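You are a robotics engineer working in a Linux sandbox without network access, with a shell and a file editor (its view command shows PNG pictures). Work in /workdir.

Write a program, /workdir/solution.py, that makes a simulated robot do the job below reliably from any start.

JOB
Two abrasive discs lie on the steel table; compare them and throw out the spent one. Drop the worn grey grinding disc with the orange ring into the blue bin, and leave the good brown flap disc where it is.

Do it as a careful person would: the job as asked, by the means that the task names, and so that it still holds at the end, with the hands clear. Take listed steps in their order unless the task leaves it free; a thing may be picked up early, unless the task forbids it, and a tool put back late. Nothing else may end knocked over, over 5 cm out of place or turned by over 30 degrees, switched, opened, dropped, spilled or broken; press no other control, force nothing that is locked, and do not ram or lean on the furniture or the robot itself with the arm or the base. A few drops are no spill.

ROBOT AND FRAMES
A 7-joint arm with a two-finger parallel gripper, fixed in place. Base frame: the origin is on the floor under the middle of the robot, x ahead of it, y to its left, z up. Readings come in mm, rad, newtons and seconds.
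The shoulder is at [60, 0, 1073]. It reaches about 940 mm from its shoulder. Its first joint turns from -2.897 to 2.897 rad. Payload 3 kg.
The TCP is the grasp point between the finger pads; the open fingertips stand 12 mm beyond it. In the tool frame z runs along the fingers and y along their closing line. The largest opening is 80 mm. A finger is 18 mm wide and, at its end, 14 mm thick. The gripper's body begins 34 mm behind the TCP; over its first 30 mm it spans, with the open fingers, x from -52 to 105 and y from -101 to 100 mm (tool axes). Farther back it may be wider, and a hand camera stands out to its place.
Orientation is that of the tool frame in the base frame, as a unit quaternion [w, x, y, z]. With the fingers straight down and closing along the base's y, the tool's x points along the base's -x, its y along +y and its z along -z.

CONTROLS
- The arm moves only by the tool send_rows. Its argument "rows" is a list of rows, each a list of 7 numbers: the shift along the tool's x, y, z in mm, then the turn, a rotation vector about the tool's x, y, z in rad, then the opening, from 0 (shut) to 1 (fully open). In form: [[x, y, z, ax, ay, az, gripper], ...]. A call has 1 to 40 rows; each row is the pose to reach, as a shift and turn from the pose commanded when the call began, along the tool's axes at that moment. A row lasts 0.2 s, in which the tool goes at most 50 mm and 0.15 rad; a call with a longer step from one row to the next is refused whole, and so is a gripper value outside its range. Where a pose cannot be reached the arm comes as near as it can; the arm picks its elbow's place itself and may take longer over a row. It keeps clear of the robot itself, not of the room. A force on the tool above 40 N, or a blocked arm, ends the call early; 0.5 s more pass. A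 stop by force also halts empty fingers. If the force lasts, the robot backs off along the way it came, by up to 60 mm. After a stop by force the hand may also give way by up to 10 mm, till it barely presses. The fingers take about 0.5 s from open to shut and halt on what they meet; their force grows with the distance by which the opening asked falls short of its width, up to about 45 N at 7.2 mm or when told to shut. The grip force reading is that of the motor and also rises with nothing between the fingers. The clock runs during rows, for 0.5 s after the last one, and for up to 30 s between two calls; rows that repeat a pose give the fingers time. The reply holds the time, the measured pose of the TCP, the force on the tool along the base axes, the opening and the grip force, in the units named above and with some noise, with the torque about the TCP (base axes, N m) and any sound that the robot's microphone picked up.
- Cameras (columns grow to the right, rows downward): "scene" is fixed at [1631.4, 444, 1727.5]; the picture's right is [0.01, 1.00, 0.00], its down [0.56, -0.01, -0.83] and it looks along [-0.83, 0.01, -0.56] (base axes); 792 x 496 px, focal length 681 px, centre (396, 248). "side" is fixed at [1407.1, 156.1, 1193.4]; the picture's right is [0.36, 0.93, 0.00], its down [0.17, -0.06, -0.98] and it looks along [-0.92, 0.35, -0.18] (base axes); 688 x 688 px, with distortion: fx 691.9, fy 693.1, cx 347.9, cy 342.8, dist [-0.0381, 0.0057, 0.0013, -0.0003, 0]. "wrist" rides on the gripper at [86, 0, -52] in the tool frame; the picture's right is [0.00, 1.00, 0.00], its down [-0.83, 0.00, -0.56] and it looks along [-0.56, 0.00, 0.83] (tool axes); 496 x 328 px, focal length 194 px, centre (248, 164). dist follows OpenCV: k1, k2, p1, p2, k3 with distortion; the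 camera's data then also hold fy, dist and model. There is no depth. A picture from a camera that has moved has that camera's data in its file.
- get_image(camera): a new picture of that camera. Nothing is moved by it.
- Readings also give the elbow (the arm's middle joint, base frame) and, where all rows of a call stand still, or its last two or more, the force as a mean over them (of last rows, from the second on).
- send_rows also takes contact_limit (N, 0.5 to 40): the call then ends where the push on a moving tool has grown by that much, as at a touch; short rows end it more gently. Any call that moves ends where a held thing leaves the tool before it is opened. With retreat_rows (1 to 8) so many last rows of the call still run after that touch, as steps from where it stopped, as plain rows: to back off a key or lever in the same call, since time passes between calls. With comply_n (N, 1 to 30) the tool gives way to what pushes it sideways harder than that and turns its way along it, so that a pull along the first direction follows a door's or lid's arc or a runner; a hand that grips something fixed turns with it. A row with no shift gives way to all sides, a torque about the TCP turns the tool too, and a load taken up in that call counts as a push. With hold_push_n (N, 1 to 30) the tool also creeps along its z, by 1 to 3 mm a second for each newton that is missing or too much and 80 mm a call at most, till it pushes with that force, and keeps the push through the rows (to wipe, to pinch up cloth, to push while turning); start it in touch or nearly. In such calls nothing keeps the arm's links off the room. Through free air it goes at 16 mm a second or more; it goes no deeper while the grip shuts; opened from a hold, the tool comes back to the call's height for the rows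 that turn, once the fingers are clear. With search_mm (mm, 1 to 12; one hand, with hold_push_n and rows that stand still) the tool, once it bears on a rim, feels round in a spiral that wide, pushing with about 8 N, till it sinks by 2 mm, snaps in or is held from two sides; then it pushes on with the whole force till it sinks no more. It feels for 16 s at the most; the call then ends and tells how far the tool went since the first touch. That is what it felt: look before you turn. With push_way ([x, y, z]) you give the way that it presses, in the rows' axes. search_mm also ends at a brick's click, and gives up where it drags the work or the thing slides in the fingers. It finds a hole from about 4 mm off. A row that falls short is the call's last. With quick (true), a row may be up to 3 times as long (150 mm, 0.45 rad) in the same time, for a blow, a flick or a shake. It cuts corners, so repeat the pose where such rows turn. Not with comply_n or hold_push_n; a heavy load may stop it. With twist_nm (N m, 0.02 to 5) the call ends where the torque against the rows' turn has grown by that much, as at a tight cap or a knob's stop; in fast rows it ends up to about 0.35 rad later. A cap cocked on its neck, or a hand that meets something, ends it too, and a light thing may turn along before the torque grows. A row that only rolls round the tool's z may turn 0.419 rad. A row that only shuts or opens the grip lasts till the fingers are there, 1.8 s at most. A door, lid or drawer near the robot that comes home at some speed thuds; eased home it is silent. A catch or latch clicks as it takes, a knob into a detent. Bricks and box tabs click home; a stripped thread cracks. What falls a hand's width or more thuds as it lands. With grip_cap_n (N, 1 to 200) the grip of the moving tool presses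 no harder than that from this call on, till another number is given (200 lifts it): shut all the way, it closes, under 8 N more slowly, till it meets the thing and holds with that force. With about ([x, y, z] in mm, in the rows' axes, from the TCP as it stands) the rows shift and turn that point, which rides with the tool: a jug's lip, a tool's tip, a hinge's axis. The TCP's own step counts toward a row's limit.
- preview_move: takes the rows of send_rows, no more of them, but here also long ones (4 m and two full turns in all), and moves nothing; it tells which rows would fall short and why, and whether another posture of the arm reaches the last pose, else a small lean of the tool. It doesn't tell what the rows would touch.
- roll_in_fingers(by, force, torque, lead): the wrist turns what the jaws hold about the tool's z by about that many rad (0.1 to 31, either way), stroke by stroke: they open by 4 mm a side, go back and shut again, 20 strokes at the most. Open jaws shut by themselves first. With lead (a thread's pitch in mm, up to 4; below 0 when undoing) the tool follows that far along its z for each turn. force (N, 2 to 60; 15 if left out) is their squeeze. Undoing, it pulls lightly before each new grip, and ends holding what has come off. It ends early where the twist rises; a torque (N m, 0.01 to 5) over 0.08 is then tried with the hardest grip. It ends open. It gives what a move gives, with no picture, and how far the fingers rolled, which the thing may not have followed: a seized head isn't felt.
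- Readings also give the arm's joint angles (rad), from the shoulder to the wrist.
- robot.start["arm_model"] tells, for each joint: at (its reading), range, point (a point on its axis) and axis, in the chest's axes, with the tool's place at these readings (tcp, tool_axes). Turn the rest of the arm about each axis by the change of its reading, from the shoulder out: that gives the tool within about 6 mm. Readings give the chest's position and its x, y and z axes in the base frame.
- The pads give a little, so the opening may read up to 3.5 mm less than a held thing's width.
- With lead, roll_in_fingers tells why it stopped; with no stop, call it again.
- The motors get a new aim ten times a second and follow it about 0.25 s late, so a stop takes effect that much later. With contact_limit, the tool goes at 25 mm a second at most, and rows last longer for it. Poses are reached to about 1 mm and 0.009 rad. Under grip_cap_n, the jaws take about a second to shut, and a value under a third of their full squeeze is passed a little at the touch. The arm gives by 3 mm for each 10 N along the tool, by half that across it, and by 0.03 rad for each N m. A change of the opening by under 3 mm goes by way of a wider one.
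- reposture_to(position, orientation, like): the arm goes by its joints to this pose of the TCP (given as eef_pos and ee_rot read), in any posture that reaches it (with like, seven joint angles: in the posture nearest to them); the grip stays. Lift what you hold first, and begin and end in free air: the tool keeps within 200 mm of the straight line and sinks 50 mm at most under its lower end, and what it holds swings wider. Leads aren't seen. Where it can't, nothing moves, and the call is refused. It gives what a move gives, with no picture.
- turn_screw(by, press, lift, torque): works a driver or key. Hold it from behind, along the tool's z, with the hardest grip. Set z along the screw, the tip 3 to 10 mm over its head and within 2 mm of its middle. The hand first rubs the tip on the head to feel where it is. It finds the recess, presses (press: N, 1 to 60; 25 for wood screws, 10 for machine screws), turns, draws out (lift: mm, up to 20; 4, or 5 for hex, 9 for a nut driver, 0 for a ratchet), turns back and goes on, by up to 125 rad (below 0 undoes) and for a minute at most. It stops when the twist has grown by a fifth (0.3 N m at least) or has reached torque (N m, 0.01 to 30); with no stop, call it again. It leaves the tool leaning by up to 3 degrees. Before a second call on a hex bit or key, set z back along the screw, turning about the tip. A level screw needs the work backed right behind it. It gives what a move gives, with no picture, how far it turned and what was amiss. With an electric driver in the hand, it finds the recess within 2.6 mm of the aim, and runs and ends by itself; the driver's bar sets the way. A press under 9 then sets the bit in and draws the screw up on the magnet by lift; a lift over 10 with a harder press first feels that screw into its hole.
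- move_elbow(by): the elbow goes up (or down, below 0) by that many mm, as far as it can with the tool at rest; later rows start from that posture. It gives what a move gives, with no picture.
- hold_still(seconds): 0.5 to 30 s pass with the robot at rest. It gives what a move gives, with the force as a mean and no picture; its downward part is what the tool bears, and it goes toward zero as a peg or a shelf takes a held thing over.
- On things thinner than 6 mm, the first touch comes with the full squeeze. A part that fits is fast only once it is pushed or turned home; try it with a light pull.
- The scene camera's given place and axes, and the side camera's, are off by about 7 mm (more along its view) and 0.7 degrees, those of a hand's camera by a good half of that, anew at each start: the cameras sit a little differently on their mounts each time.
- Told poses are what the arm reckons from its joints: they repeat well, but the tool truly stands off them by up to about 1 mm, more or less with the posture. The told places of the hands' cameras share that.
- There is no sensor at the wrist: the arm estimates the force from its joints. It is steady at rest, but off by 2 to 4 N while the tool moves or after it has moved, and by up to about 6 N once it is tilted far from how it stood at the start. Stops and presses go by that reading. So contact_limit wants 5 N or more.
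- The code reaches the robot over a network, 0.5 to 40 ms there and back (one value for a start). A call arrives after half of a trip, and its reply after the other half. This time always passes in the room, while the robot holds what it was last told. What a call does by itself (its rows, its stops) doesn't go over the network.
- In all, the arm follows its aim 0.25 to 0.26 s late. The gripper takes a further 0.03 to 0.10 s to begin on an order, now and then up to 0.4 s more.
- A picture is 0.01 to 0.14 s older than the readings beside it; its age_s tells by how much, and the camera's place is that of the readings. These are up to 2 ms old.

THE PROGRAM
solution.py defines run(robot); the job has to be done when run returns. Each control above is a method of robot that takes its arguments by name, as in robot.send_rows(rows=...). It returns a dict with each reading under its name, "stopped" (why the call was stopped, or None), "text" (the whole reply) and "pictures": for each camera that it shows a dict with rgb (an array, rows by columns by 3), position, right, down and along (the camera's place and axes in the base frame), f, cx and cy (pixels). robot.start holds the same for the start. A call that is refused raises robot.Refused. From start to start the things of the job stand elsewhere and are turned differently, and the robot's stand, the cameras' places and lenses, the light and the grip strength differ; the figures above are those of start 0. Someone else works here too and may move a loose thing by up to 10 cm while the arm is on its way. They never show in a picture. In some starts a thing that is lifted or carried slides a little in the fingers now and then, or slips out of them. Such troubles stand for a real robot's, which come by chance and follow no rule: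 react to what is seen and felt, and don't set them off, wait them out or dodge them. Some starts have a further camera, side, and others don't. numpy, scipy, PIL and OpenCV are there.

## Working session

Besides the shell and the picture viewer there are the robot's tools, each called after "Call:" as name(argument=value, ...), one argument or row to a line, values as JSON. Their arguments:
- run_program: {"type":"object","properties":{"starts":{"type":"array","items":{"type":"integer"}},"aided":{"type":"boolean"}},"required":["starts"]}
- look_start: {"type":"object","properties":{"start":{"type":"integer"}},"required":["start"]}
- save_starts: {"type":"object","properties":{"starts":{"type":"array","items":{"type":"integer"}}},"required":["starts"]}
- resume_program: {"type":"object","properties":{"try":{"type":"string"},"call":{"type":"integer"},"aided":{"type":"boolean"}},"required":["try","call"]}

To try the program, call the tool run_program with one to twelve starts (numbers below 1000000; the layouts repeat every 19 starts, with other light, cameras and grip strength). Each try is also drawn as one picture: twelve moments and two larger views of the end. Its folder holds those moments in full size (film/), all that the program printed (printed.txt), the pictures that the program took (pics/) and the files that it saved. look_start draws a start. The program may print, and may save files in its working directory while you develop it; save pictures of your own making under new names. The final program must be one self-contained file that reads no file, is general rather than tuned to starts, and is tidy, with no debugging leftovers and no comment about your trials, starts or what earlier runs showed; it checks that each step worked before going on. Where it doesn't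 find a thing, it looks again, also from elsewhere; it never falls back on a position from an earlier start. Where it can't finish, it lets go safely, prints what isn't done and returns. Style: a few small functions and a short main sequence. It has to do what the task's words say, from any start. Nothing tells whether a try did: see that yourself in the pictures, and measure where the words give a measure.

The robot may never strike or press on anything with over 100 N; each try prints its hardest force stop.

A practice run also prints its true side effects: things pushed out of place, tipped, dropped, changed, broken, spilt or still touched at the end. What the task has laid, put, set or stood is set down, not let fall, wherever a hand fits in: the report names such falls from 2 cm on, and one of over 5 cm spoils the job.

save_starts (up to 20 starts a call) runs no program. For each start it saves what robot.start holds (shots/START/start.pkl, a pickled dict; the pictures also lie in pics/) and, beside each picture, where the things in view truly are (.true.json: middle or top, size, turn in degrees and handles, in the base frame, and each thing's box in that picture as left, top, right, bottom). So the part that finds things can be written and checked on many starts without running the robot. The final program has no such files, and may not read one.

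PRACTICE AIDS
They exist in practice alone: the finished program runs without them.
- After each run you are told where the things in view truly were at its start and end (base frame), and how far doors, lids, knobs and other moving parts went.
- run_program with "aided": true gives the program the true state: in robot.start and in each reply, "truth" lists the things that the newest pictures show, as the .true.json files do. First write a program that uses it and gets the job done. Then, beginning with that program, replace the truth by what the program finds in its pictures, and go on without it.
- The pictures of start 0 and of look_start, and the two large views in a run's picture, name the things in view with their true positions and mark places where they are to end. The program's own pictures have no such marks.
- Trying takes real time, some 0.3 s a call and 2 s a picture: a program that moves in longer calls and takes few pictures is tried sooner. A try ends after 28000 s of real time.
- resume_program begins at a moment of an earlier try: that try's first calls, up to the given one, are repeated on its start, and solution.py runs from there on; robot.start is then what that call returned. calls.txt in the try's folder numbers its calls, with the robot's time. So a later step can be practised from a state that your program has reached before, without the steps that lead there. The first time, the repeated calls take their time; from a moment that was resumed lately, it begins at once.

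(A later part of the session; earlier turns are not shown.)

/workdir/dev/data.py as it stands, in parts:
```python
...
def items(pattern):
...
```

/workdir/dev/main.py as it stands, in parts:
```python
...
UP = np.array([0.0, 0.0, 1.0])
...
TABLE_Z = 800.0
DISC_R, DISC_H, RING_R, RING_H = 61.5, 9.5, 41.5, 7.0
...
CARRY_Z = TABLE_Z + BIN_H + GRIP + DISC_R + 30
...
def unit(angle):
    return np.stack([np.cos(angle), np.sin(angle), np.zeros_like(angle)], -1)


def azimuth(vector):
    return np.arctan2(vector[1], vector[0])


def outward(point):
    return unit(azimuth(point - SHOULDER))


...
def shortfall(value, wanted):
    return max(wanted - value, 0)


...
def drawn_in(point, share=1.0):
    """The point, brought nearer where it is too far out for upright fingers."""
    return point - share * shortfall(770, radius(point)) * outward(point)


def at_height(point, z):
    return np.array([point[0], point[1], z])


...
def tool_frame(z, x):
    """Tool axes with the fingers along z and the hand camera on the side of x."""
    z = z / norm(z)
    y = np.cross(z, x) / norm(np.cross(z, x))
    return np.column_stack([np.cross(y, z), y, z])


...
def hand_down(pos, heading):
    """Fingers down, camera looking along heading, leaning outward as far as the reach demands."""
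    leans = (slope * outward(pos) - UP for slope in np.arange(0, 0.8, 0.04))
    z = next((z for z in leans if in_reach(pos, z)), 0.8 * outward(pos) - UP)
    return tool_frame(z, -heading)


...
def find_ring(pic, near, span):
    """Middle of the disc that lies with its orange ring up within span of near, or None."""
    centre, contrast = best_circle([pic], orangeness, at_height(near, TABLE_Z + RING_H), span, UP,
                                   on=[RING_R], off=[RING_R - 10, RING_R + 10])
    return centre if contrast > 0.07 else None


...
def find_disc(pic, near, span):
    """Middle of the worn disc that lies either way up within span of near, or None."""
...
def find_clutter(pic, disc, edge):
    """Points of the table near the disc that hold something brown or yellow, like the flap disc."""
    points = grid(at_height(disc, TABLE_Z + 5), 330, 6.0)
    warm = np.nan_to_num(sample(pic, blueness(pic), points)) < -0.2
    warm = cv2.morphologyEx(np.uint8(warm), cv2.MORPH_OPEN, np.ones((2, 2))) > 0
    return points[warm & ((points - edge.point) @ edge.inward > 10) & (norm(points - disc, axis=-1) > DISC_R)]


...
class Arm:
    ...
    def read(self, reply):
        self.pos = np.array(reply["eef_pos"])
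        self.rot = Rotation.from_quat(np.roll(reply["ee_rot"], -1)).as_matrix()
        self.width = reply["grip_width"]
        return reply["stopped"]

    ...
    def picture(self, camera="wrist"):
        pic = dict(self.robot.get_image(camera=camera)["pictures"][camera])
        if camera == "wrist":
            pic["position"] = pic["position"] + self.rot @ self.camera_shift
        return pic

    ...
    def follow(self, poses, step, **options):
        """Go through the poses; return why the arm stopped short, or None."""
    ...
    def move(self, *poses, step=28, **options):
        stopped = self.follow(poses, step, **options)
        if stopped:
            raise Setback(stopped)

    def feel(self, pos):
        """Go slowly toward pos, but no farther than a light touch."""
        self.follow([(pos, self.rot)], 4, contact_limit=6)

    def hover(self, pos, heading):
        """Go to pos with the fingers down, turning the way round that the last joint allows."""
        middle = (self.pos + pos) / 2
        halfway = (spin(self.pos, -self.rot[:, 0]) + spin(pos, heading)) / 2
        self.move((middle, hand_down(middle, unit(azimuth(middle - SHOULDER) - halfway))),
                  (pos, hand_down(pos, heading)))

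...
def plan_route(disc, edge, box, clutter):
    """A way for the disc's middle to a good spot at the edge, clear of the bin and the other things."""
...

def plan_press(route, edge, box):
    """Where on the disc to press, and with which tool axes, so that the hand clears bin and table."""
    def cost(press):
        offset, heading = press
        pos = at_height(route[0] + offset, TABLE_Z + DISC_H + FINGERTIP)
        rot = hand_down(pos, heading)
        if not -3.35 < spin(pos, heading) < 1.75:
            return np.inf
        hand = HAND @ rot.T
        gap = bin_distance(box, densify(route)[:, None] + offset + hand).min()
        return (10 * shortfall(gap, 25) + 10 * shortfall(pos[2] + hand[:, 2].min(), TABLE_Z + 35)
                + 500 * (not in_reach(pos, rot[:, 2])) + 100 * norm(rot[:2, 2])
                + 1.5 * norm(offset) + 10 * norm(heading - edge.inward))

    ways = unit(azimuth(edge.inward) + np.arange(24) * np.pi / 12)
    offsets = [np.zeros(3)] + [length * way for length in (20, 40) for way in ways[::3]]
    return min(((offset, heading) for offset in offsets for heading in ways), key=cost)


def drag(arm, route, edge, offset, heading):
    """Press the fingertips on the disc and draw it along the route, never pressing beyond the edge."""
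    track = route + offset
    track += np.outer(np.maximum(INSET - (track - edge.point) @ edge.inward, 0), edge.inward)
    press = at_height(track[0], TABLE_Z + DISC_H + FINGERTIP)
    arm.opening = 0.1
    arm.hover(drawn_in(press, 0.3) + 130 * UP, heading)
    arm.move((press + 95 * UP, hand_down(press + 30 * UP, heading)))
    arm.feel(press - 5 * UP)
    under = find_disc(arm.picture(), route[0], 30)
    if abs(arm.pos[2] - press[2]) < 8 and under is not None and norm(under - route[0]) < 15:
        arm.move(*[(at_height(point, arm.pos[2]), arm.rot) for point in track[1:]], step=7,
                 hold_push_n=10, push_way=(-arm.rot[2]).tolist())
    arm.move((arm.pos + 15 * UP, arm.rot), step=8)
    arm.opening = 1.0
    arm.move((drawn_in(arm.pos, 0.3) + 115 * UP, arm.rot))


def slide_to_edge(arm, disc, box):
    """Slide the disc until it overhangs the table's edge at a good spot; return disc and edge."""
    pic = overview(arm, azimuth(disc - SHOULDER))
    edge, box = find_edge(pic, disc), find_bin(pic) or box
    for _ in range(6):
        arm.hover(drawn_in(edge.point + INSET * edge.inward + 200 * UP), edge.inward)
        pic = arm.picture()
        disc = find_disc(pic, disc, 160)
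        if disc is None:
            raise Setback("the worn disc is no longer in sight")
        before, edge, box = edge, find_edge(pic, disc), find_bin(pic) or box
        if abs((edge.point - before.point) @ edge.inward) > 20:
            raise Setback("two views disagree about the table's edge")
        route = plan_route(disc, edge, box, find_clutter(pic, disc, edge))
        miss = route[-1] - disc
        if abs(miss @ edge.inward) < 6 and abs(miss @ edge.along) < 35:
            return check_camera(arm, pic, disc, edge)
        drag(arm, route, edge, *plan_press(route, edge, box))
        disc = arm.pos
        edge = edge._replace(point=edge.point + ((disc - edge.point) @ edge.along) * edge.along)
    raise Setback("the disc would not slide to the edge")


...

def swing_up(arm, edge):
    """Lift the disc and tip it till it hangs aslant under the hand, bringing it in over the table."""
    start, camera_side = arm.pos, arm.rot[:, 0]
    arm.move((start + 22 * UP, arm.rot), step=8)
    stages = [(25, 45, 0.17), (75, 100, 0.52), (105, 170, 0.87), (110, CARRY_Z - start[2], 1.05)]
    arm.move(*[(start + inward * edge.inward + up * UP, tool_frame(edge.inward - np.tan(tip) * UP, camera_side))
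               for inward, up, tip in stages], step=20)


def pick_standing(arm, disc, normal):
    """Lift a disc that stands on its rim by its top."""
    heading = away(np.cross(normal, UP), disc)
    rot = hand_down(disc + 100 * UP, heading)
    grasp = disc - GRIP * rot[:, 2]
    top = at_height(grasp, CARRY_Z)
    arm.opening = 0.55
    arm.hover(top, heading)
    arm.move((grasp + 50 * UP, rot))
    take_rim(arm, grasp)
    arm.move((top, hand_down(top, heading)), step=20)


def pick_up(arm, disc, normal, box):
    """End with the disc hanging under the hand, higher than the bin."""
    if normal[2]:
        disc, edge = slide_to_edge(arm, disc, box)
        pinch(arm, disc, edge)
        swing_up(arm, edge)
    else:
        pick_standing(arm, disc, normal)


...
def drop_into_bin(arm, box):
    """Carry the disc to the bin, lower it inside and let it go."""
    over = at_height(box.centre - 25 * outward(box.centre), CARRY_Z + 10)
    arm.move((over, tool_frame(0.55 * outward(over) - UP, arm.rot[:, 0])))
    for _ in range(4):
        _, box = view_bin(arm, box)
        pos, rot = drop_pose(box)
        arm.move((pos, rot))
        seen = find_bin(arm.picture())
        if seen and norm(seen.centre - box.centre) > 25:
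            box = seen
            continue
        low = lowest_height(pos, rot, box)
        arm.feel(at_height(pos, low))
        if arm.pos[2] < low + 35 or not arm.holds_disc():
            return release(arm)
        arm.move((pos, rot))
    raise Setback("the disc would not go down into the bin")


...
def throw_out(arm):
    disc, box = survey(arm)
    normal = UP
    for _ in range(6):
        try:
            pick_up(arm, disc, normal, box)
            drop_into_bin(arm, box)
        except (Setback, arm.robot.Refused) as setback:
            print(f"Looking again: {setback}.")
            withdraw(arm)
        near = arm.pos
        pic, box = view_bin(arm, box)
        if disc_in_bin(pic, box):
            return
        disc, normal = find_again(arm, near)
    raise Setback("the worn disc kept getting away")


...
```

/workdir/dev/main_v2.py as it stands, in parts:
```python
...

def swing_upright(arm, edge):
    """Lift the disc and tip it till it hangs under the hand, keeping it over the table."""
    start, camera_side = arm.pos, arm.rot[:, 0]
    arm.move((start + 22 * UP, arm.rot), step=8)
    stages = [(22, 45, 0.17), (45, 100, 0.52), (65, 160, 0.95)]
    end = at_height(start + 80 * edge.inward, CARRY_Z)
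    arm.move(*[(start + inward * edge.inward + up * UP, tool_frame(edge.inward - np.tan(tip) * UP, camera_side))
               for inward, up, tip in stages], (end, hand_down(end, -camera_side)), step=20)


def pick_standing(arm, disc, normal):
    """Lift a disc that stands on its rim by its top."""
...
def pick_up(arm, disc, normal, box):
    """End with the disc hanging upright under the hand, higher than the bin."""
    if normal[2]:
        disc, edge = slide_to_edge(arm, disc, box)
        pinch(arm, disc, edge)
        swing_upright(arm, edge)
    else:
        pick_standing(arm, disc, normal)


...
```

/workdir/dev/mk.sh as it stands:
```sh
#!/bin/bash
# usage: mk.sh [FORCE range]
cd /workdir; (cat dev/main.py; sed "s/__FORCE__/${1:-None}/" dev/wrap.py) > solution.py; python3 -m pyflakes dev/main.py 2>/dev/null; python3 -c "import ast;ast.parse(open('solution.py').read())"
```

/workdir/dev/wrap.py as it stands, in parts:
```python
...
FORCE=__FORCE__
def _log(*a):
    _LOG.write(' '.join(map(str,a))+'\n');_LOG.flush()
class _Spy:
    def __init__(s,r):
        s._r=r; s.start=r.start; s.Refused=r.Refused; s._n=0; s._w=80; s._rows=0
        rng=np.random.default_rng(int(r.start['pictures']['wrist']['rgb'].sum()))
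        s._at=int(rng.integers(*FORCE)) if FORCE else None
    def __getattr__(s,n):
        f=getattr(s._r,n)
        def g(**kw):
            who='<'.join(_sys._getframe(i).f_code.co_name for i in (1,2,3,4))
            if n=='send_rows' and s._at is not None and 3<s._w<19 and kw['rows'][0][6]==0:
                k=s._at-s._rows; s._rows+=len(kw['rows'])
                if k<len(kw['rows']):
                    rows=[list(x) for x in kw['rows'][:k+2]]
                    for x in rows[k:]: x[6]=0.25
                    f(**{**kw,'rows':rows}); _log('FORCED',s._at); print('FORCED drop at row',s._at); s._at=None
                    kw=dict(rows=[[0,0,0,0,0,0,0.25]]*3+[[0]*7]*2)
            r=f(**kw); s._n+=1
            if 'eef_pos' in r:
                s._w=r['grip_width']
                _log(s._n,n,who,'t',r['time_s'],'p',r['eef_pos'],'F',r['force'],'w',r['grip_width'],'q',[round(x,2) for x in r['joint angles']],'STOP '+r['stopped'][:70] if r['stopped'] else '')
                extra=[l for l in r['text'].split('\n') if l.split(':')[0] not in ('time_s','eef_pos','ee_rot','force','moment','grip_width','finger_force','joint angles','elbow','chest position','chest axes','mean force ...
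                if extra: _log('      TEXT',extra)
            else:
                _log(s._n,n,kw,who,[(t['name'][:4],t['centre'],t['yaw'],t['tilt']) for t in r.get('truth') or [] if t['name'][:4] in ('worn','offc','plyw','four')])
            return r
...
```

Call:
resume_program(
  try="010_start14",
  call=37,
  aided=true,
)

```text
start 14: the program ran to its end; ended at 82 s after 11 calls; force stops 0; side effects: none; picture: runs/012_start14/film.png
truly, at the start (base frame, mm): worn grinding disc middle [322.0, 717.0, 805.0], turned -18.0 degrees; offcut bin middle [581.0, 489.0, 862.0], turned 147.0 degrees; four-and-a-half-inch coarse flap disc middle [578.0, 734.0, 803.0], turned 51.0 degrees; plywood offcut middle [557.0, 434.0, 813.0], turned 159.0 degrees; plywood offcut middle [565.0, 500.0, 813.0], turned 122.0 degrees
truly, at the end (base frame, mm): worn grinding disc middle [490.0, 635.0, 805.0], turned -103.0 degrees; offcut bin middle [581.0, 489.0, 862.0], turned 147.0 degrees; four-and-a-half-inch coarse flap disc middle [579.0, 734.0, 803.0], turned 51.0 degrees; plywood offcut middle [565.0, 500.0, 813.0], turned 122.0 degrees; plywood offcut middle [624.0, 527.0, 813.0], turned 167.0 degrees; plywood offcut middle [557.0, 434.0, 813.0], turned 159.0 degrees; sanding block middle [516.0, 870.0, 815.0], turned -65.0 degrees; nineteen-millimetre spanner middle [778.0, 848.0, 805.0], turned -123.0 degrees; drill spindle middle [876.0, 525.0, 862.0], turned to -0.0 degrees (shut 0.0, open 360.0); hex key middle [707.0, 933.0, 805.0], turned -145.0 degrees
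truly, parts that move: drill spindle turns from 0 (shut) to 360 (open) degrees: -0 at the start, -0 to -0 on the way, -0 at the end
[492.1 618.5 823.2]
[481.6 610.7 822.8]
0 [('worn', [514.0, 653.0, 809.0], -103.0, 176), ('four', [579.0, 734.0, 804.0], 51.0, 0)]
[469.2 601.5 821.8]
1 [('worn', [502.0, 644.0, 805.0], -103.0, 180), ('four', [579.0, 734.0, 803.0], 51.0, 0)]
[457.6 592.2 821.8]
2 [('worn', [490.0, 635.0, 805.0], -103.0, 180), ('four', [579.0, 734.0, 803.0], 51.0, 0)]
end [('worn', [490.0, 635.0, 805.0], -103.0, 180), ('four', [579.0, 734.0, 803.0], 51.0, 0)]
```

```bash
cd /workdir; grep -h "feel<drag" runs/0{09,10}*/log.txt | grep -vc STOP; grep -h "feel<drag" runs/0{09,10}*/log.txt | grep -c STOP; python3 - <<'E'
s=open('dev/main.py').read()
def rep(a,b):
    global s
    assert s.count(a)==1,a
    s=s.replace(a,b)
old=s[s.index('def swing_up'):s.index('def pick_standing')]
rep(old,'''def swing_upright(arm, edge):
    """Lift the disc and tip it till it hangs under the hand, bringing it in over the table."""
    start, camera_side = arm.pos, arm.rot[:, 0]
    arm.move((start + 22 * UP, arm.rot), step=8)
    stages = [(25, 45, 0.17), (70, 100, 0.52), (95, 150, 0.95)]
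    end = at_height(start + 112 * edge.inward, CARRY_Z)
    arm.move(*[(start + inward * edge.inward + up * UP, tool_frame(edge.inward - np.tan(tip) * UP, camera_side))
               for inward, up, tip in stages], (end, hand_down(end, -camera_side)), step=20)


''')
rep('swing_up(arm, edge)','swing_upright(arm, edge)')
rep('End with the disc hanging under the hand','End with the disc hanging upright under the hand')
rep('''    over = at_height(box.centre - 25 * outward(box.centre), CARRY_Z + 10)
    arm.move((over, tool_frame(0.55 * outward(over) - UP, arm.rot[:, 0])))
''','''    arm.hover(drawn_in(at_height(box.centre, CARRY_Z)), -arm.rot[:, 0])
''')
rep('''        """Go slowly toward pos, but no farther than a light touch."""
        self.follow(''','''        """Go slowly toward pos, but no farther than a light touch; return why the arm stopped, or None."""
        return self.follow(''')
rep('''    arm.feel(press - 5 * UP)
    under = find_disc(arm.picture(), route[0], 30)
    if abs(arm.pos[2] - press[2]) < 8 and under is not None and norm(under - route[0]) < 15:
''','''    on_disc = arm.feel(press - 6 * UP) and arm.pos[2] < press[2] + 12
    ring = find_ring(arm.picture(), route[0], 70)
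    if on_disc and (ring is None or norm(ring - route[0]) < 15):
''')
rep('''def plan_press(route, edge, box):
    """Where on the disc to press, and with which tool axes, so that the hand clears bin and table."""
''','''def plan_press(route, edge, box, clutter):
    """Where on the disc to press, and with which heading: clear of the bin and of what the disc may lie on."""
''')
rep('''        return (10 * shortfall(gap, 25) + 10 * shortfall(pos[2] + hand[:, 2].min(), TABLE_Z + 35)
''','''        return (10 * shortfall(gap, 25) + 10 * shortfall(pos[2] + hand[:, 2].min(), TABLE_Z + 35)
                + 6 * shortfall(norm(touching - pos, axis=1).min(initial=999), 115)
''')
rep('''    ways = unit(azimuth(edge.inward) + np.arange(24) * np.pi / 12)
    offsets = [np.zeros(3)] + [length * way for length in (20, 40) for way in ways[::3]]
''','''    touching = clutter[norm(clutter - route[0], axis=1) < DISC_R + 12]
    ways = unit(azimuth(edge.inward) + np.arange(24) * np.pi / 12)
    offsets = [np.zeros(3)] + [length * way for length in (20, 36, 52) for way in ways[::2]]
''')
rep('''        route = plan_route(disc, edge, box, find_clutter(pic, disc, edge))
''','''        clutter = find_clutter(pic, disc, edge)
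        route = plan_route(disc, edge, box, clutter)
''')
rep('*plan_press(route, edge, box))','*plan_press(route, edge, box, clutter))')
rep('''    normal = UP
    for _ in range(6):''','''    normal = UP
    for _ in range(10):''')
open('dev/main.py','w').write(s)

w=open('dev/wrap.py').read()
w=w.replace("""        rng=np.random.default_rng(int(r.start['pictures']['wrist']['rgb'].sum()))
        s._at=int(rng.integers(*FORCE)) if FORCE else None
""","""        s._rng=np.random.default_rng(int(r.start['pictures']['wrist']['rgb'].sum()))
        s._left=FORCE[2] if FORCE else 0
        s._arm()
    def _arm(s):
        s._rows=0; s._at=int(s._rng.integers(*FORCE[:2])) if s._left else None; s._left-=bool(s._left)
""")
w=w.replace("""f(**{**kw,'rows':rows}); _log('FORCED',s._at); print('FORCED drop at row',s._at); s._at=None""","""r=f(**{**kw,'rows':rows}); _log('FORCED',s._at,who,'p',r['eef_pos'],'tip',round(np.degrees(np.arcsin(-Rotation.from_quat(np.roll(r['ee_rot'],-1)).as_matrix()[2,2])))); s._arm()""")
open('dev/wrap.py','w').write(w)
E
dev/mk.sh "(8,50,3)"; cat > dev/drops.py <<'E'
import sys,glob,re,ast,numpy as np
np.set_printoptions(precision=0,suppress=True,linewidth=200)
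for d in sorted(sum([glob.glob('/workdir/runs/'+p) for p in sys.argv[1:]],[])):
    L=open(d+'/log.txt').read().split('\n')
    e=[l for l in L if 'check_camera 0' in l]
    if not e: print(d,'no pinch');continue
    p=np.array([float(x) for x in re.search(r'point=\(\[(.*?)\]',e[0]).group(1).split(',')])
    f=lambda c:np.array([(c[0]+c[1]-p[0]-p[1])/2**.5,(c[1]-c[0])/2**.5,c[2]-800])
    tr=lambda l:{t[0]:t for t in ast.literal_eval(l[l.index('[('):])} if ' get_image ' in l and '[(' in l else {}
    T={}
    for l in L:
        for k,t in tr(l).items(): T.setdefault(k,t)
    print(d.split('/')[-1],'bin',f(T['offc'][1])[:2],(T['offc'][2]-45)%180-90,'flap',f(T['four'][1])[:2])
    held=False
    for i,l in enumerate(L):
        if 'set_grip<take_rim' in l: held=' w 0' not in l
        if 'release' in l or 'withdraw' in l: held=False
        if held and (l.startswith('FORCED') or re.search(r' w [012]\.',l)):
            held=False
            q=ast.literal_eval(re.search(r' p (\[.*?\])',l).group(1))
            nxt=next((tr(m)['worn'] for m in L[i:] if 'worn' in tr(m)),None)
            ff=next((m.split('s ',1)[1] for m in L[i:] if 'find_fallen ' in m and 'best_' not in m),'')
            print('    ','forced' if l.startswith('FORCED') else 'SLIP  ',f(q),l.split('tip')[-1] if l.startswith('FORCED') else '','->',nxt and (f(nxt[1]),nxt[3]))
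E
```

```text
1
41
```

Call:
run_program(
  starts=[0,1,2,3,4,5,6,8,12,14,15,16],
  aided=true,
)

```text
start 0: the program ran to its end; ended at 91 s after 48 calls; force stops 0; side effects: none; picture: runs/013_start0/film.png
truly, at the start (base frame, mm): worn grinding disc middle [354.0, 733.0, 805.0], turned 15.0 degrees; offcut bin middle [788.0, 335.0, 862.0], turned -107.0 degrees; four-and-a-half-inch coarse flap disc middle [716.0, 680.0, 803.0], turned -91.0 degrees
truly, at the end (base frame, mm): worn grinding disc middle [813.0, 329.0, 809.0], turned -112.0 degrees; offcut bin middle [789.0, 337.0, 862.0], turned -107.0 degrees; four-and-a-half-inch coarse flap disc middle [716.0, 680.0, 803.0], turned -91.0 degrees; plywood offcut middle [723.0, 315.0, 813.0], turned -133.0 degrees; plywood offcut middle [741.0, 367.0, 813.0], turned -87.0 degrees; plywood offcut middle [876.0, 278.0, 812.0], turned -108.0 degrees; drill spindle middle [912.0, 560.0, 862.0], turned to -0.0 degrees (shut 0.0, open 360.0); drill head speed dial middle [1135.0, 316.0, 936.0], turned to -45.0 degrees (shut -45.0, open 45.0); drill tool head middle [1075.0, 382.0, 890.0], turned -133.0 degrees; drill head rocker switch middle [1170.0, 348.0, 930.0], turned to -12.0 degrees (shut -12.0, open 12.0)
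truly, parts that move: drill spindle turns from 0 (shut) to 360 (open) degrees: -0 at the start, -0 to -0 on the way, -0 at the end; drill head speed dial turns from -45 (shut) to 45 (open) degrees: -45 at the start, -45 to -45 on the way, -45 at the end; drill head rocker switch turns from -12 (shut) to 12 (open) degrees: -12 at the start, -12 to -12 on the way, -12 at the end
Looking again: the disc slipped out of the fingers.
Looking again: the disc slipped out of the fingers.
The worn disc is in the bin.

start 1: the program ran to its end; ended at 121 s after 65 calls; force stops 0; side effects: none; picture: runs/013_start1/film.png
truly, at the start (base frame, mm): worn grinding disc middle [352.0, 774.0, 805.0], turned 137.0 degrees; offcut bin middle [678.0, 329.0, 862.0], turned 101.0 degrees; four-and-a-half-inch coarse flap disc middle [534.0, 746.0, 803.0], turned -51.0 degrees
truly, at the end (base frame, mm): worn grinding disc middle [633.0, 316.0, 827.0], turned -154.0 degrees; offcut bin middle [682.0, 319.0, 862.0], turned 99.0 degrees; four-and-a-half-inch coarse flap disc middle [534.0, 746.0, 803.0], turned -51.0 degrees; plywood offcut middle [681.0, 357.0, 813.0], turned 141.0 degrees; plywood offcut middle [738.0, 315.0, 813.0], turned 119.0 degrees; drill spindle middle [841.0, 560.0, 862.0], turned to -0.0 degrees (shut 0.0, open 360.0); drill head speed dial middle [1065.0, 316.0, 936.0], turned to -45.0 degrees (shut -45.0, open 45.0); drill tool head middle [1005.0, 382.0, 890.0], turned -133.0 degrees; drill head rocker switch middle [1100.0, 348.0, 930.0], turned to -12.0 degrees (shut -12.0, open 12.0)
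truly, parts that move: drill spindle turns from 0 (shut) to 360 (open) degrees: -0 at the start, -0 to -0 on the way, -0 at the end; drill head speed dial turns from -45 (shut) to 45 (open) degrees: -45 at the start, -45 to -45 on the way, -45 at the end; drill head rocker switch turns from -12 (shut) to 12 (open) degrees: -12 at the start, -12 to -12 on the way, -12 at the end
Looking again: the disc slipped out of the fingers.
Looking again: the disc slipped out of the fingers.
The worn disc is in the bin.

start 2: the program ran to its end; ended at 257 s after 143 calls; force stops 0; side effects: none; picture: runs/013_start2/film.png
truly, at the start (base frame, mm): worn grinding disc middle [295.0, 646.0, 805.0], turned 143.0 degrees; offcut bin middle [708.0, 468.0, 862.0], turned 55.0 degrees; four-and-a-half-inch coarse flap disc middle [573.0, 661.0, 803.0], turned 51.0 degrees
truly, at the end (base frame, mm): worn grinding disc middle [666.0, 493.0, 827.0], turned 59.0 degrees; offcut bin middle [708.0, 468.0, 862.0], turned 55.0 degrees; four-and-a-half-inch coarse flap disc middle [573.0, 661.0, 803.0], turned 51.0 degrees; plywood offcut middle [733.0, 479.0, 813.0], turned 35.0 degrees; plywood offcut middle [745.0, 425.0, 813.0], turned 75.0 degrees; drill spindle middle [911.0, 490.0, 862.0], turned to -0.0 degrees (shut 0.0, open 360.0)
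truly, parts that move: drill spindle turns from 0 (shut) to 360 (open) degrees: -0 at the start, -0 to -0 on the way, -0 at the end
Looking again: the disc slipped out of the fingers.
Looking again: the disc slipped out of the fingers.
Looking again: the disc slipped out of the fingers.
The worn disc is in the bin.

start 3: the program ran to its end; ended at 159 s after 81 calls; force stops 0; side effects: none; picture: runs/013_start3/film.png
truly, at the start (base frame, mm): worn grinding disc middle [274.0, 782.0, 805.0], turned 162.0 degrees; offcut bin middle [618.0, 373.0, 862.0], turned -154.0 degrees; four-and-a-half-inch coarse flap disc middle [581.0, 721.0, 803.0], turned 65.0 degrees
truly, at the end (base frame, mm): worn grinding disc middle [392.0, 560.0, 805.0], turned 90.0 degrees; offcut bin middle [618.0, 373.0, 862.0], turned -154.0 degrees; four-and-a-half-inch coarse flap disc middle [581.0, 721.0, 803.0], turned 65.0 degrees; plywood offcut middle [607.0, 429.0, 813.0], turned -134.0 degrees; plywood offcut middle [600.0, 365.0, 813.0], turned -179.0 degrees; plywood offcut middle [653.0, 324.0, 813.0], turned -142.0 degrees; sanding block middle [481.0, 905.0, 815.0], turned -65.0 degrees
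truly, parts that move: drill spindle turns from 0 (shut) to 360 (open) degrees: -0 at the start, -0 to -0 on the way, -0 at the end
Looking again: the disc slipped out of the fingers.
Looking again: the disc slipped out of the fingers.
Looking again: the disc slipped out of the fingers.
Not done, the worn disc was not seen in the bin: a move fell short.

start 4: the program ran to its end; ended at 90 s after 41 calls; force stops 0; side effects: none; picture: runs/013_start4/film.png
truly, at the start (base frame, mm): worn grinding disc middle [370.0, 825.0, 805.0], turned 134.0 degrees; offcut bin middle [491.0, 600.0, 862.0], turned -124.0 degrees; four-and-a-half-inch coarse flap disc middle [643.0, 700.0, 803.0], turned -135.0 degrees
truly, at the end (base frame, mm): worn grinding disc middle [505.0, 590.0, 824.0], turned 92.0 degrees; offcut bin middle [490.0, 598.0, 862.0], turned -125.0 degrees; four-and-a-half-inch coarse flap disc middle [643.0, 700.0, 803.0], turned -135.0 degrees; plywood offcut middle [478.0, 573.0, 813.0], turned -154.0 degrees; plywood offcut middle [561.0, 541.0, 813.0], turned -117.0 degrees; plywood offcut middle [439.0, 662.0, 813.0], turned -153.0 degrees; sanding block middle [587.0, 870.0, 815.0], turned -65.0 degrees
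Looking again: the disc slipped out of the fingers.
The worn disc is in the bin.

start 5: the program ran to its end; ended at 53 s after 29 calls; force stops 0; side effects: none; picture: runs/013_start5/film.png
truly, at the start (base frame, mm): worn grinding disc middle [438.0, 580.0, 805.0], turned 73.0 degrees; offcut bin middle [670.0, 419.0, 862.0], turned 117.0 degrees; four-and-a-half-inch coarse flap disc middle [634.0, 667.0, 803.0], turned 147.0 degrees; plywood offcut middle [621.0, 383.0, 813.0], turned 129.0 degrees; plywood offcut middle [661.0, 437.0, 813.0], turned 92.0 degrees
truly, at the end (base frame, mm): worn grinding disc middle [354.0, 546.0, 805.0], turned 52.0 degrees; offcut bin middle [670.0, 419.0, 862.0], turned 117.0 degrees; four-and-a-half-inch coarse flap disc middle [634.0, 667.0, 803.0], turned 147.0 degrees; plywood offcut middle [621.0, 383.0, 813.0], turned 129.0 degrees; plywood offcut middle [661.0, 437.0, 813.0], turned 92.0 degrees; sanding block middle [516.0, 870.0, 815.0], turned -65.0 degrees; plywood offcut middle [726.0, 430.0, 813.0], turned 137.0 degrees
truly, parts that move: drill spindle turns from 0 (shut) to 360 (open) degrees: -0 at the start, -0 to -0 on the way, -0 at the end
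Looking again: the disc slipped out of the fingers.
Not done, the worn disc was not seen in the bin: a move fell short.

start 6: the program crashed; ended at 140 s after 71 calls; force stops 0; side effects: none; picture: runs/013_start6/film.png
truly, at the start (base frame, mm): worn grinding disc middle [421.0, 652.0, 805.0], turned -51.0 degrees; offcut bin middle [622.0, 418.0, 862.0], turned 154.0 degrees; four-and-a-half-inch coarse flap disc middle [608.0, 665.0, 803.0], turned -135.0 degrees
truly, at the end (base frame, mm): worn grinding disc middle [638.0, 390.0, 858.0], turned -141.0 degrees; offcut bin middle [622.0, 417.0, 862.0], turned 154.0 degrees; four-and-a-half-inch coarse flap disc middle [608.0, 665.0, 803.0], turned -135.0 degrees; plywood offcut middle [591.0, 444.0, 813.0], turned 142.0 degrees; plywood offcut middle [660.0, 460.0, 813.0], turned 174.0 degrees; plywood offcut middle [599.0, 348.0, 813.0], turned 174.0 degrees; drill spindle middle [912.0, 489.0, 862.0], turned to -0.0 degrees (shut 0.0, open 360.0)
truly, parts that move: drill spindle turns from 0 (shut) to 360 (open) degrees: -0 at the start, -0 to -0 on the way, -0 at the end
Looking again: the disc slipped out of the fingers.
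solution.py:709: RuntimeWarning: invalid value encountered in arcsin
  r=f(**{**kw,'rows':rows}); _log('FORCED',s._at,who,'p',r['eef_pos'],'tip',round(np.degrees(np.arcsin(-Rotation.from_quat(np.roll(r['ee_rot'],-1)).as_matrix()[2,2])))); s._arm()
Traceback (most recent call last):
  File "solution.py", line 732, in run
    def run(robot): _run(_Spy(robot))
                    ~~~~^^^^^^^^^^^^^
  File "solution.py", line 679, in run
    throw_out(Arm(robot))
    ~~~~~~~~~^^^^^^^^^^^^
  File "solution.py", line 665, in throw_out
    drop_into_bin(arm, box)
    ~~~~~~~~~~~~~^^^^^^^^^^
  File "solution.py", line 633, in drop_into_bin
    _, box = view_bin(arm, box)
             ~~~~~~~~^^^^^^^^^^
  File "solution.py", line 419, in view_bin
    arm.hover(drawn_in(at_height(box.centre - 20 * across, CARRY_Z + 10)), across)
    ~~~~~~~~~^^^^^^^^^^^^^^^^^^^^^^^^^^^^^^^^^^^^^^^^^^^^^^^^^^^^^^^^^^^^^^^^^^^^^
  File "solution.py", line 361, in hover
    self.move((middle, hand_down(middle, unit(azimuth(middle - SHOULDER) - halfway))),
    ~~~~~~~~~^^^^^^^^^^^^^^^^^^^^^^^^^^^^^^^^^^^^^^^^^^^^^^^^^^^^^^^^^^^^^^^^^^^^^^^^^
  File "solution.py", line 349, in move
    stopped = self.follow(poses, step, **options)
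  File "solution.py", line 341, in follow
    stopped = self.read(self.robot.send_rows(rows=np.array(rows).tolist(), **options))
                        ~~~~~~~~~~~~~~~~~~~~^^^^^^^^^^^^^^^^^^^^^^^^^^^^^^^^^^^^^^^^^
  File "solution.py", line 709, in g
    r=f(**{**kw,'rows':rows}); _log('FORCED',s._at,who,'p',r['eef_pos'],'tip',round(np.degrees(np.arcsin(-Rotation.from_quat(np.roll(r['ee_rot'],-1)).as_matrix()[2,2])))); s._arm()
                                                                              ~~~~~^^^^^^^^^^^^^^^^^^^^^^^^^^^^^^^^^^^^^^^^^^^^^^^^^^^^^^^^^^^^^^^^^^^^^^^^^^^^^^^^^^^^^^
ValueError: cannot convert float NaN to integer

start 8: the program ran to its end; ended at 67 s after 33 calls; force stops 0; side effects: none; picture: runs/013_start8/film.png
truly, at the start (base frame, mm): worn grinding disc middle [223.0, 762.0, 805.0], turned 25.0 degrees; offcut bin middle [577.0, 475.0, 862.0], turned -30.0 degrees; four-and-a-half-inch coarse flap disc middle [479.0, 692.0, 803.0], turned 26.0 degrees; plywood offcut middle [537.0, 435.0, 813.0], turned -10.0 degrees
truly, at the end (base frame, mm): worn grinding disc middle [592.0, 516.0, 827.0], turned -140.0 degrees; offcut bin middle [579.0, 477.0, 862.0], turned -30.0 degrees; four-and-a-half-inch coarse flap disc middle [479.0, 692.0, 803.0], turned 26.0 degrees; plywood offcut middle [581.0, 468.0, 813.0], turned -62.0 degrees; plywood offcut middle [538.0, 436.0, 813.0], turned -10.0 degrees; plywood offcut middle [575.0, 539.0, 813.0], turned -44.0 degrees; drill spindle middle [805.0, 525.0, 862.0], turned to -0.0 degrees (shut 0.0, open 360.0)
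truly, parts that move: drill spindle turns from 0 (shut) to 360 (open) degrees: -0 at the start, -0 to -0 on the way, -0 at the end
Looking again: the disc slipped out of the fingers.
The worn disc is in the bin.

start 12: the program ran to its end; ended at 61 s after 31 calls; force stops 0; side effects: none; picture: runs/013_start12/film.png
truly, at the start (base frame, mm): worn grinding disc middle [362.0, 595.0, 805.0], turned -70.0 degrees; offcut bin middle [654.0, 234.0, 862.0], turned 55.0 degrees; four-and-a-half-inch coarse flap disc middle [573.0, 629.0, 803.0], turned -135.0 degrees
truly, at the end (base frame, mm): worn grinding disc middle [636.0, 200.0, 860.0], turned -47.0 degrees; offcut bin middle [654.0, 233.0, 862.0], turned 55.0 degrees; four-and-a-half-inch coarse flap disc middle [573.0, 629.0, 803.0], turned -135.0 degrees; plywood offcut middle [666.0, 251.0, 813.0], turned 30.0 degrees; plywood offcut middle [599.0, 260.0, 813.0], turned 67.0 degrees; plywood offcut middle [732.0, 175.0, 813.0], turned 60.0 degrees; drill spindle middle [876.0, 454.0, 862.0], turned to -0.0 degrees (shut 0.0, open 360.0)
truly, parts that move: drill spindle turns from 0 (shut) to 360 (open) degrees: -0 at the start, -0 to -0 on the way, -0 at the end
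Looking again: the disc slipped out of the fingers.
The worn disc is in the bin.

start 14: the program ran to its end; ended at 65 s after 32 calls; force stops 0; side effects: none; picture: runs/013_start14/film.png
truly, at the start (base frame, mm): worn grinding disc middle [322.0, 717.0, 805.0], turned -18.0 degrees; offcut bin middle [581.0, 489.0, 862.0], turned 147.0 degrees; four-and-a-half-inch coarse flap disc middle [578.0, 734.0, 803.0], turned 51.0 degrees; plywood offcut middle [557.0, 434.0, 813.0], turned 159.0 degrees; plywood offcut middle [565.0, 500.0, 813.0], turned 122.0 degrees
truly, at the end (base frame, mm): worn grinding disc middle [584.0, 477.0, 824.0], turned -153.0 degrees; offcut bin middle [582.0, 488.0, 862.0], turned 148.0 degrees; four-and-a-half-inch coarse flap disc middle [578.0, 734.0, 803.0], turned 51.0 degrees; plywood offcut middle [560.0, 498.0, 814.0], turned 125.0 degrees; plywood offcut middle [627.0, 539.0, 813.0], turned 151.0 degrees; plywood offcut middle [549.0, 412.0, 813.0], turned 137.0 degrees; drill spindle middle [876.0, 525.0, 862.0], turned to -0.0 degrees (shut 0.0, open 360.0)
truly, parts that move: drill spindle turns from 0 (shut) to 360 (open) degrees: -0 at the start, -0 to -0 on the way, -0 at the end
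Looking again: the disc slipped out of the fingers.
The worn disc is in the bin.

start 15: the program ran to its end; ended at 65 s after 33 calls; force stops 0; side effects: none; picture: runs/013_start15/film.png
truly, at the start (base frame, mm): worn grinding disc middle [436.0, 586.0, 805.0], turned 117.0 degrees; offcut bin middle [682.0, 529.0, 862.0], turned 141.0 degrees; four-and-a-half-inch coarse flap disc middle [584.0, 718.0, 803.0], turned -177.0 degrees
truly, at the end (base frame, mm): worn grinding disc middle [669.0, 510.0, 827.0], turned 55.0 degrees; offcut bin middle [680.0, 530.0, 862.0], turned 141.0 degrees; four-and-a-half-inch coarse flap disc middle [584.0, 718.0, 803.0], turned -177.0 degrees; plywood offcut middle [660.0, 474.0, 813.0], turned 154.0 degrees; plywood offcut middle [665.0, 542.0, 813.0], turned 117.0 degrees; plywood offcut middle [732.0, 568.0, 813.0], turned 144.0 degrees; drill spindle middle [876.0, 525.0, 862.0], turned to -0.0 degrees (shut 0.0, open 360.0); nineteen-millimetre spanner middle [778.0, 848.0, 805.0], turned -123.0 degrees
truly, parts that move: drill spindle turns from 0 (shut) to 360 (open) degrees: -0 at the start, -0 to -0 on the way, -0 at the end
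Looking again: the disc slipped out of the fingers.
The worn disc is in the bin.

start 16: the program ran to its end; ended at 76 s after 34 calls; force stops 0; side effects: none; picture: runs/013_start16/film.png
truly, at the start (base frame, mm): worn grinding disc middle [607.0, 576.0, 805.0], turned -29.0 degrees; offcut bin middle [715.0, 448.0, 862.0], turned -44.0 degrees; four-and-a-half-inch coarse flap disc middle [573.0, 771.0, 803.0], turned -135.0 degrees
truly, at the end (base frame, mm): worn grinding disc middle [679.0, 419.0, 819.0], turned -72.0 degrees; offcut bin middle [713.0, 447.0, 862.0], turned -45.0 degrees; four-and-a-half-inch coarse flap disc middle [573.0, 771.0, 803.0], turned -135.0 degrees; plywood offcut middle [622.0, 396.0, 814.0], turned -44.0 degrees; plywood offcut middle [764.0, 480.0, 813.0], turned -129.0 degrees; plywood offcut middle [746.0, 525.0, 813.0], turned 22.0 degrees; drill spindle middle [876.0, 596.0, 862.0], turned to -0.0 degrees (shut 0.0, open 360.0); drill tool head middle [1040.0, 418.0, 890.0], turned -133.0 degrees; drill head speed dial middle [1100.0, 351.0, 936.0], turned to -45.0 degrees (shut -45.0, open 45.0)
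truly, parts that move: drill spindle turns from 0 (shut) to 360 (open) degrees: -0 at the start, -0 to -0 on the way, -0 at the end; drill head speed dial turns from -45 (shut) to 45 (open) degrees: -45 at the start, -45 to -45 on the way, -45 at the end
Looking again: the disc slipped out of the fingers.
The worn disc is in the bin.
```

```bash
cd /workdir; python3 dev/drops.py '013_*'; tail -12 runs/013_start5/log.txt | cut -c1-330; echo; tail -12 runs/013_start3/log.txt | cut -c1-330; grep -h "feel<drag" runs/0{09,10}*/log.txt | grep -v STOP
```

```text
013_start0 bin [ 131. -320.] -62.0 flap [324. -25.]
     forced [ 94. 189. 262.]  86 -> (array([102., -51.,  62.]), 90)
     forced [ 101. -258.  262.]  87 -> (array([ 144., -342.,    9.]), 180)
013_start1 bin [ 100. -247.] -34.0 flap [293. 150.]
     forced [ 96. 296. 262.]  90 -> (array([ 30., 300.,   5.]), 0)
     forced [ 101. -248.  263.]  90 -> (array([  59., -224.,   27.]), 180)
013_start12 bin [  66. -297.] -80.0 flap [288.  40.]
     forced [  58. -297.  262.]  90 -> (array([  29., -308.,   60.]), 61)
013_start14 bin [144. -65.] 12.0 flap [315. 110.]
     forced [139. -67. 262.]  90 -> (array([137., -76.,  24.]), 14)
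013_start15 bin [ 241. -108.] 6.0 flap [306.  95.]
     forced [ 194. -113.  263.]  86 -> (array([ 219., -112.,   27.]), 0)
013_start16 bin [ 160. -189.] 1.0 flap [288. 140.]
     forced [ 137. -185.  263.]  86 -> (array([ 114., -184.,   19.]), 10)
013_start2 bin [ 220. -170.] -80.0 flap [261.  62.]
     forced [ 72. 247. 144.]  50 -> (array([ 68., 250.,   5.]), 0)
     forced [ 92. 250. 246.]  85 -> (array([172., 253.,   5.]), 180)
     forced [ 60. 252. 126.]  40 -> (array([ 70., 260.,   5.]), 180)
013_start3 bin [  87. -173.] 71.0 flap [307.  99.]
     forced [ 94. 307. 261.]  86 -> (array([101., 351.,  62.]), 90)
     forced [ 91.  39. 261.]  90 -> (array([165.,  58.,   5.]), 180)
     forced [ 80. 121. 155.]  54 -> None
013_start4 bin [110.  77.] -79.0 flap [288.  40.]
     forced [ 85.  71. 268.]  90 -> (array([113.,  60.,  24.]), 14)
013_start5 bin [ 158. -177.] -18.0 flap [308.  23.]
     forced [ 77. 121. 156.]  54 -> None
013_start6 bin [ 123. -144.] 19.0 flap [287.  40.]
     forced [ 92. 164. 262.]  90 -> (array([169., 157.,   5.]), 180)
013_start8 bin [182. -72.] 15.0 flap [267. 151.]
     forced [189. -80. 264.]  90 -> (array([222., -54.,  27.]), 180)
       best_circle 0.0s (([365.5, 535.7, 807. ]), (0.342616))
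21 send_rows g<follow<move<pinch t 37.9 p [303.1, 471.8, 803.8] F [-0.3, 0.2, -0.1] w 43.9 q [1.47, 0.66, -0.15, 2.48, -2.58, 1.52, 1.65] 
22 send_rows g<follow<feel<take_rim t 41.0 p [334.6, 504.7, 805.4] F [-1.0, 1.5, 0.7] w 43.9 q [1.42, 0.69, -0.17, 2.36, -2.63, 1.44, 1.62] 
23 send_rows g<set_grip<take_rim<pinch t 42.4 p [334.7, 504.7, 805.3] F [-0.5, 1.7, 0.2] w 9.2 q [1.42, 0.69, -0.17, 2.36, -2.63, 1.44, 1.62] 
24 send_rows g<follow<move<swing_upright t 43.7 p [334.3, 504.1, 826.7] F [-0.1, 2.4, -2.8] w 9.2 q [1.42, 0.62, -0.18, 2.4, -2.64, 1.41, 1.6] 
FORCED 13 g<follow<move<swing_upright p [401.4, 572.2, 956.2] tip 54
25 send_rows g<follow<move<swing_upright t 48.4 p [401.6, 572.0, 956.0] F [-0.3, -1.3, 0.0] w 0.0 q [1.7, 0.79, -0.98, 1.57, -2.22, -0.57, 1.2] 
26 send_rows g<set_grip<withdraw<throw_out t 49.9 p [401.6, 572.0, 956.0] F [-0.4, -1.0, 0.0] w 79.9 q [1.7, 0.79, -0.98, 1.57, -2.22, -0.57, 1.2] 
27 send_rows g<follow<withdraw<throw_out t 51.9 p [379.9, 550.1, 1031.0] F [0.8, -1.4, -0.7] w 79.9 q [1.62, 0.52, -0.7, 1.55, -2.86, -0.58, 1.68] 
      TEXT ['out of reach, approached as far as the arm can: row 7 (row 7: joint 5, 6 at its end (1 is at the shoulder); short by 5.0 mm and 0.0 rad)']
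28 send_rows g<follow<move<hover t 52.6 p [381.2, 549.9, 1030.8] F [-0.6, -0.5, -0.2] w 79.9 q [1.61, 0.52, -0.7, 1.55, -2.85, -0.58, 1.67] 
      TEXT ['out of reach, approached as far as the arm can: row 1 (row 1: joint 5, 6 at its end (1 is at the shoulder); short by 19.0 mm and 0.087 rad)']

       best_circle 0.0s (([330.8, 489.4, 807. ]), (0.003140737))
71 send_rows g<follow<move<pinch t 143.9 p [305.2, 475.6, 804.5] F [-0.8, 3.7, -2.0] w 43.5 q [1.46, 0.66, -0.14, 2.47, -2.57, 1.52, 1.63] 
72 send_rows g<follow<feel<take_rim t 147.1 p [337.1, 508.1, 804.5] F [-0.6, 2.4, 0.1] w 43.5 q [1.42, 0.7, -0.17, 2.35, -2.62, 1.44, 1.61] 
73 send_rows g<set_grip<take_rim<pinch t 148.6 p [337.1, 508.2, 804.8] F [-0.3, 2.4, 1.9] w 9.5 q [1.42, 0.7, -0.17, 2.35, -2.62, 1.43, 1.61] 
74 send_rows g<follow<move<swing_upright t 149.9 p [337.2, 508.0, 826.9] F [-0.3, 2.3, -3.3] w 9.5 q [1.42, 0.63, -0.18, 2.38, -2.63, 1.4, 1.59] 
FORCED 13 g<follow<move<swing_upright p [405.0, 575.5, 954.9] tip 54
75 send_rows g<follow<move<swing_upright t 154.9 p [405.2, 575.4, 954.8] F [1.3, 0.8, -1.4] w 0.0 q [1.67, 0.8, -0.96, 1.52, -2.24, -0.58, 1.24] 
76 send_rows g<set_grip<withdraw<throw_out t 156.5 p [405.0, 575.0, 955.1] F [2.5, 2.0, -1.0] w 79.9 q [1.67, 0.79, -0.96, 1.54, -2.24, -0.57, 1.23] 
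77 send_rows g<follow<withdraw<throw_out t 158.6 p [384.0, 554.2, 1023.0] F [0.3, 1.4, 0.6] w 79.9 q [1.59, 0.54, -0.68, 1.53, -2.85, -0.58, 1.68] 
      TEXT ['out of reach, approached as far as the arm can: row 7 (row 7: joint 5, 6 at its end (1 is at the shoulder); short by 12.0 mm and 0.0 rad)']
78 send_rows g<follow<move<hover t 159.3 p [385.2, 552.3, 1024.1] F [0.8, 1.7, -2.1] w 79.9 q [1.6, 0.53, -0.69, 1.54, -2.85, -0.57, 1.68] 
      TEXT ['out of reach, approached as far as the arm can: row 1 (row 1: joint 5, 6 at its end (1 is at the shoulder); short by 9.0 mm and 0.087 rad)']
105 send_rows g<follow<feel<drag t 214.5 p [461.1, 819.6, 902.4] F [0.7, -1.6, -1.3] w 7.4 q [1.09, 1.4, 0.1, 0.46, -0.12, 0.63, -3.03] 
```

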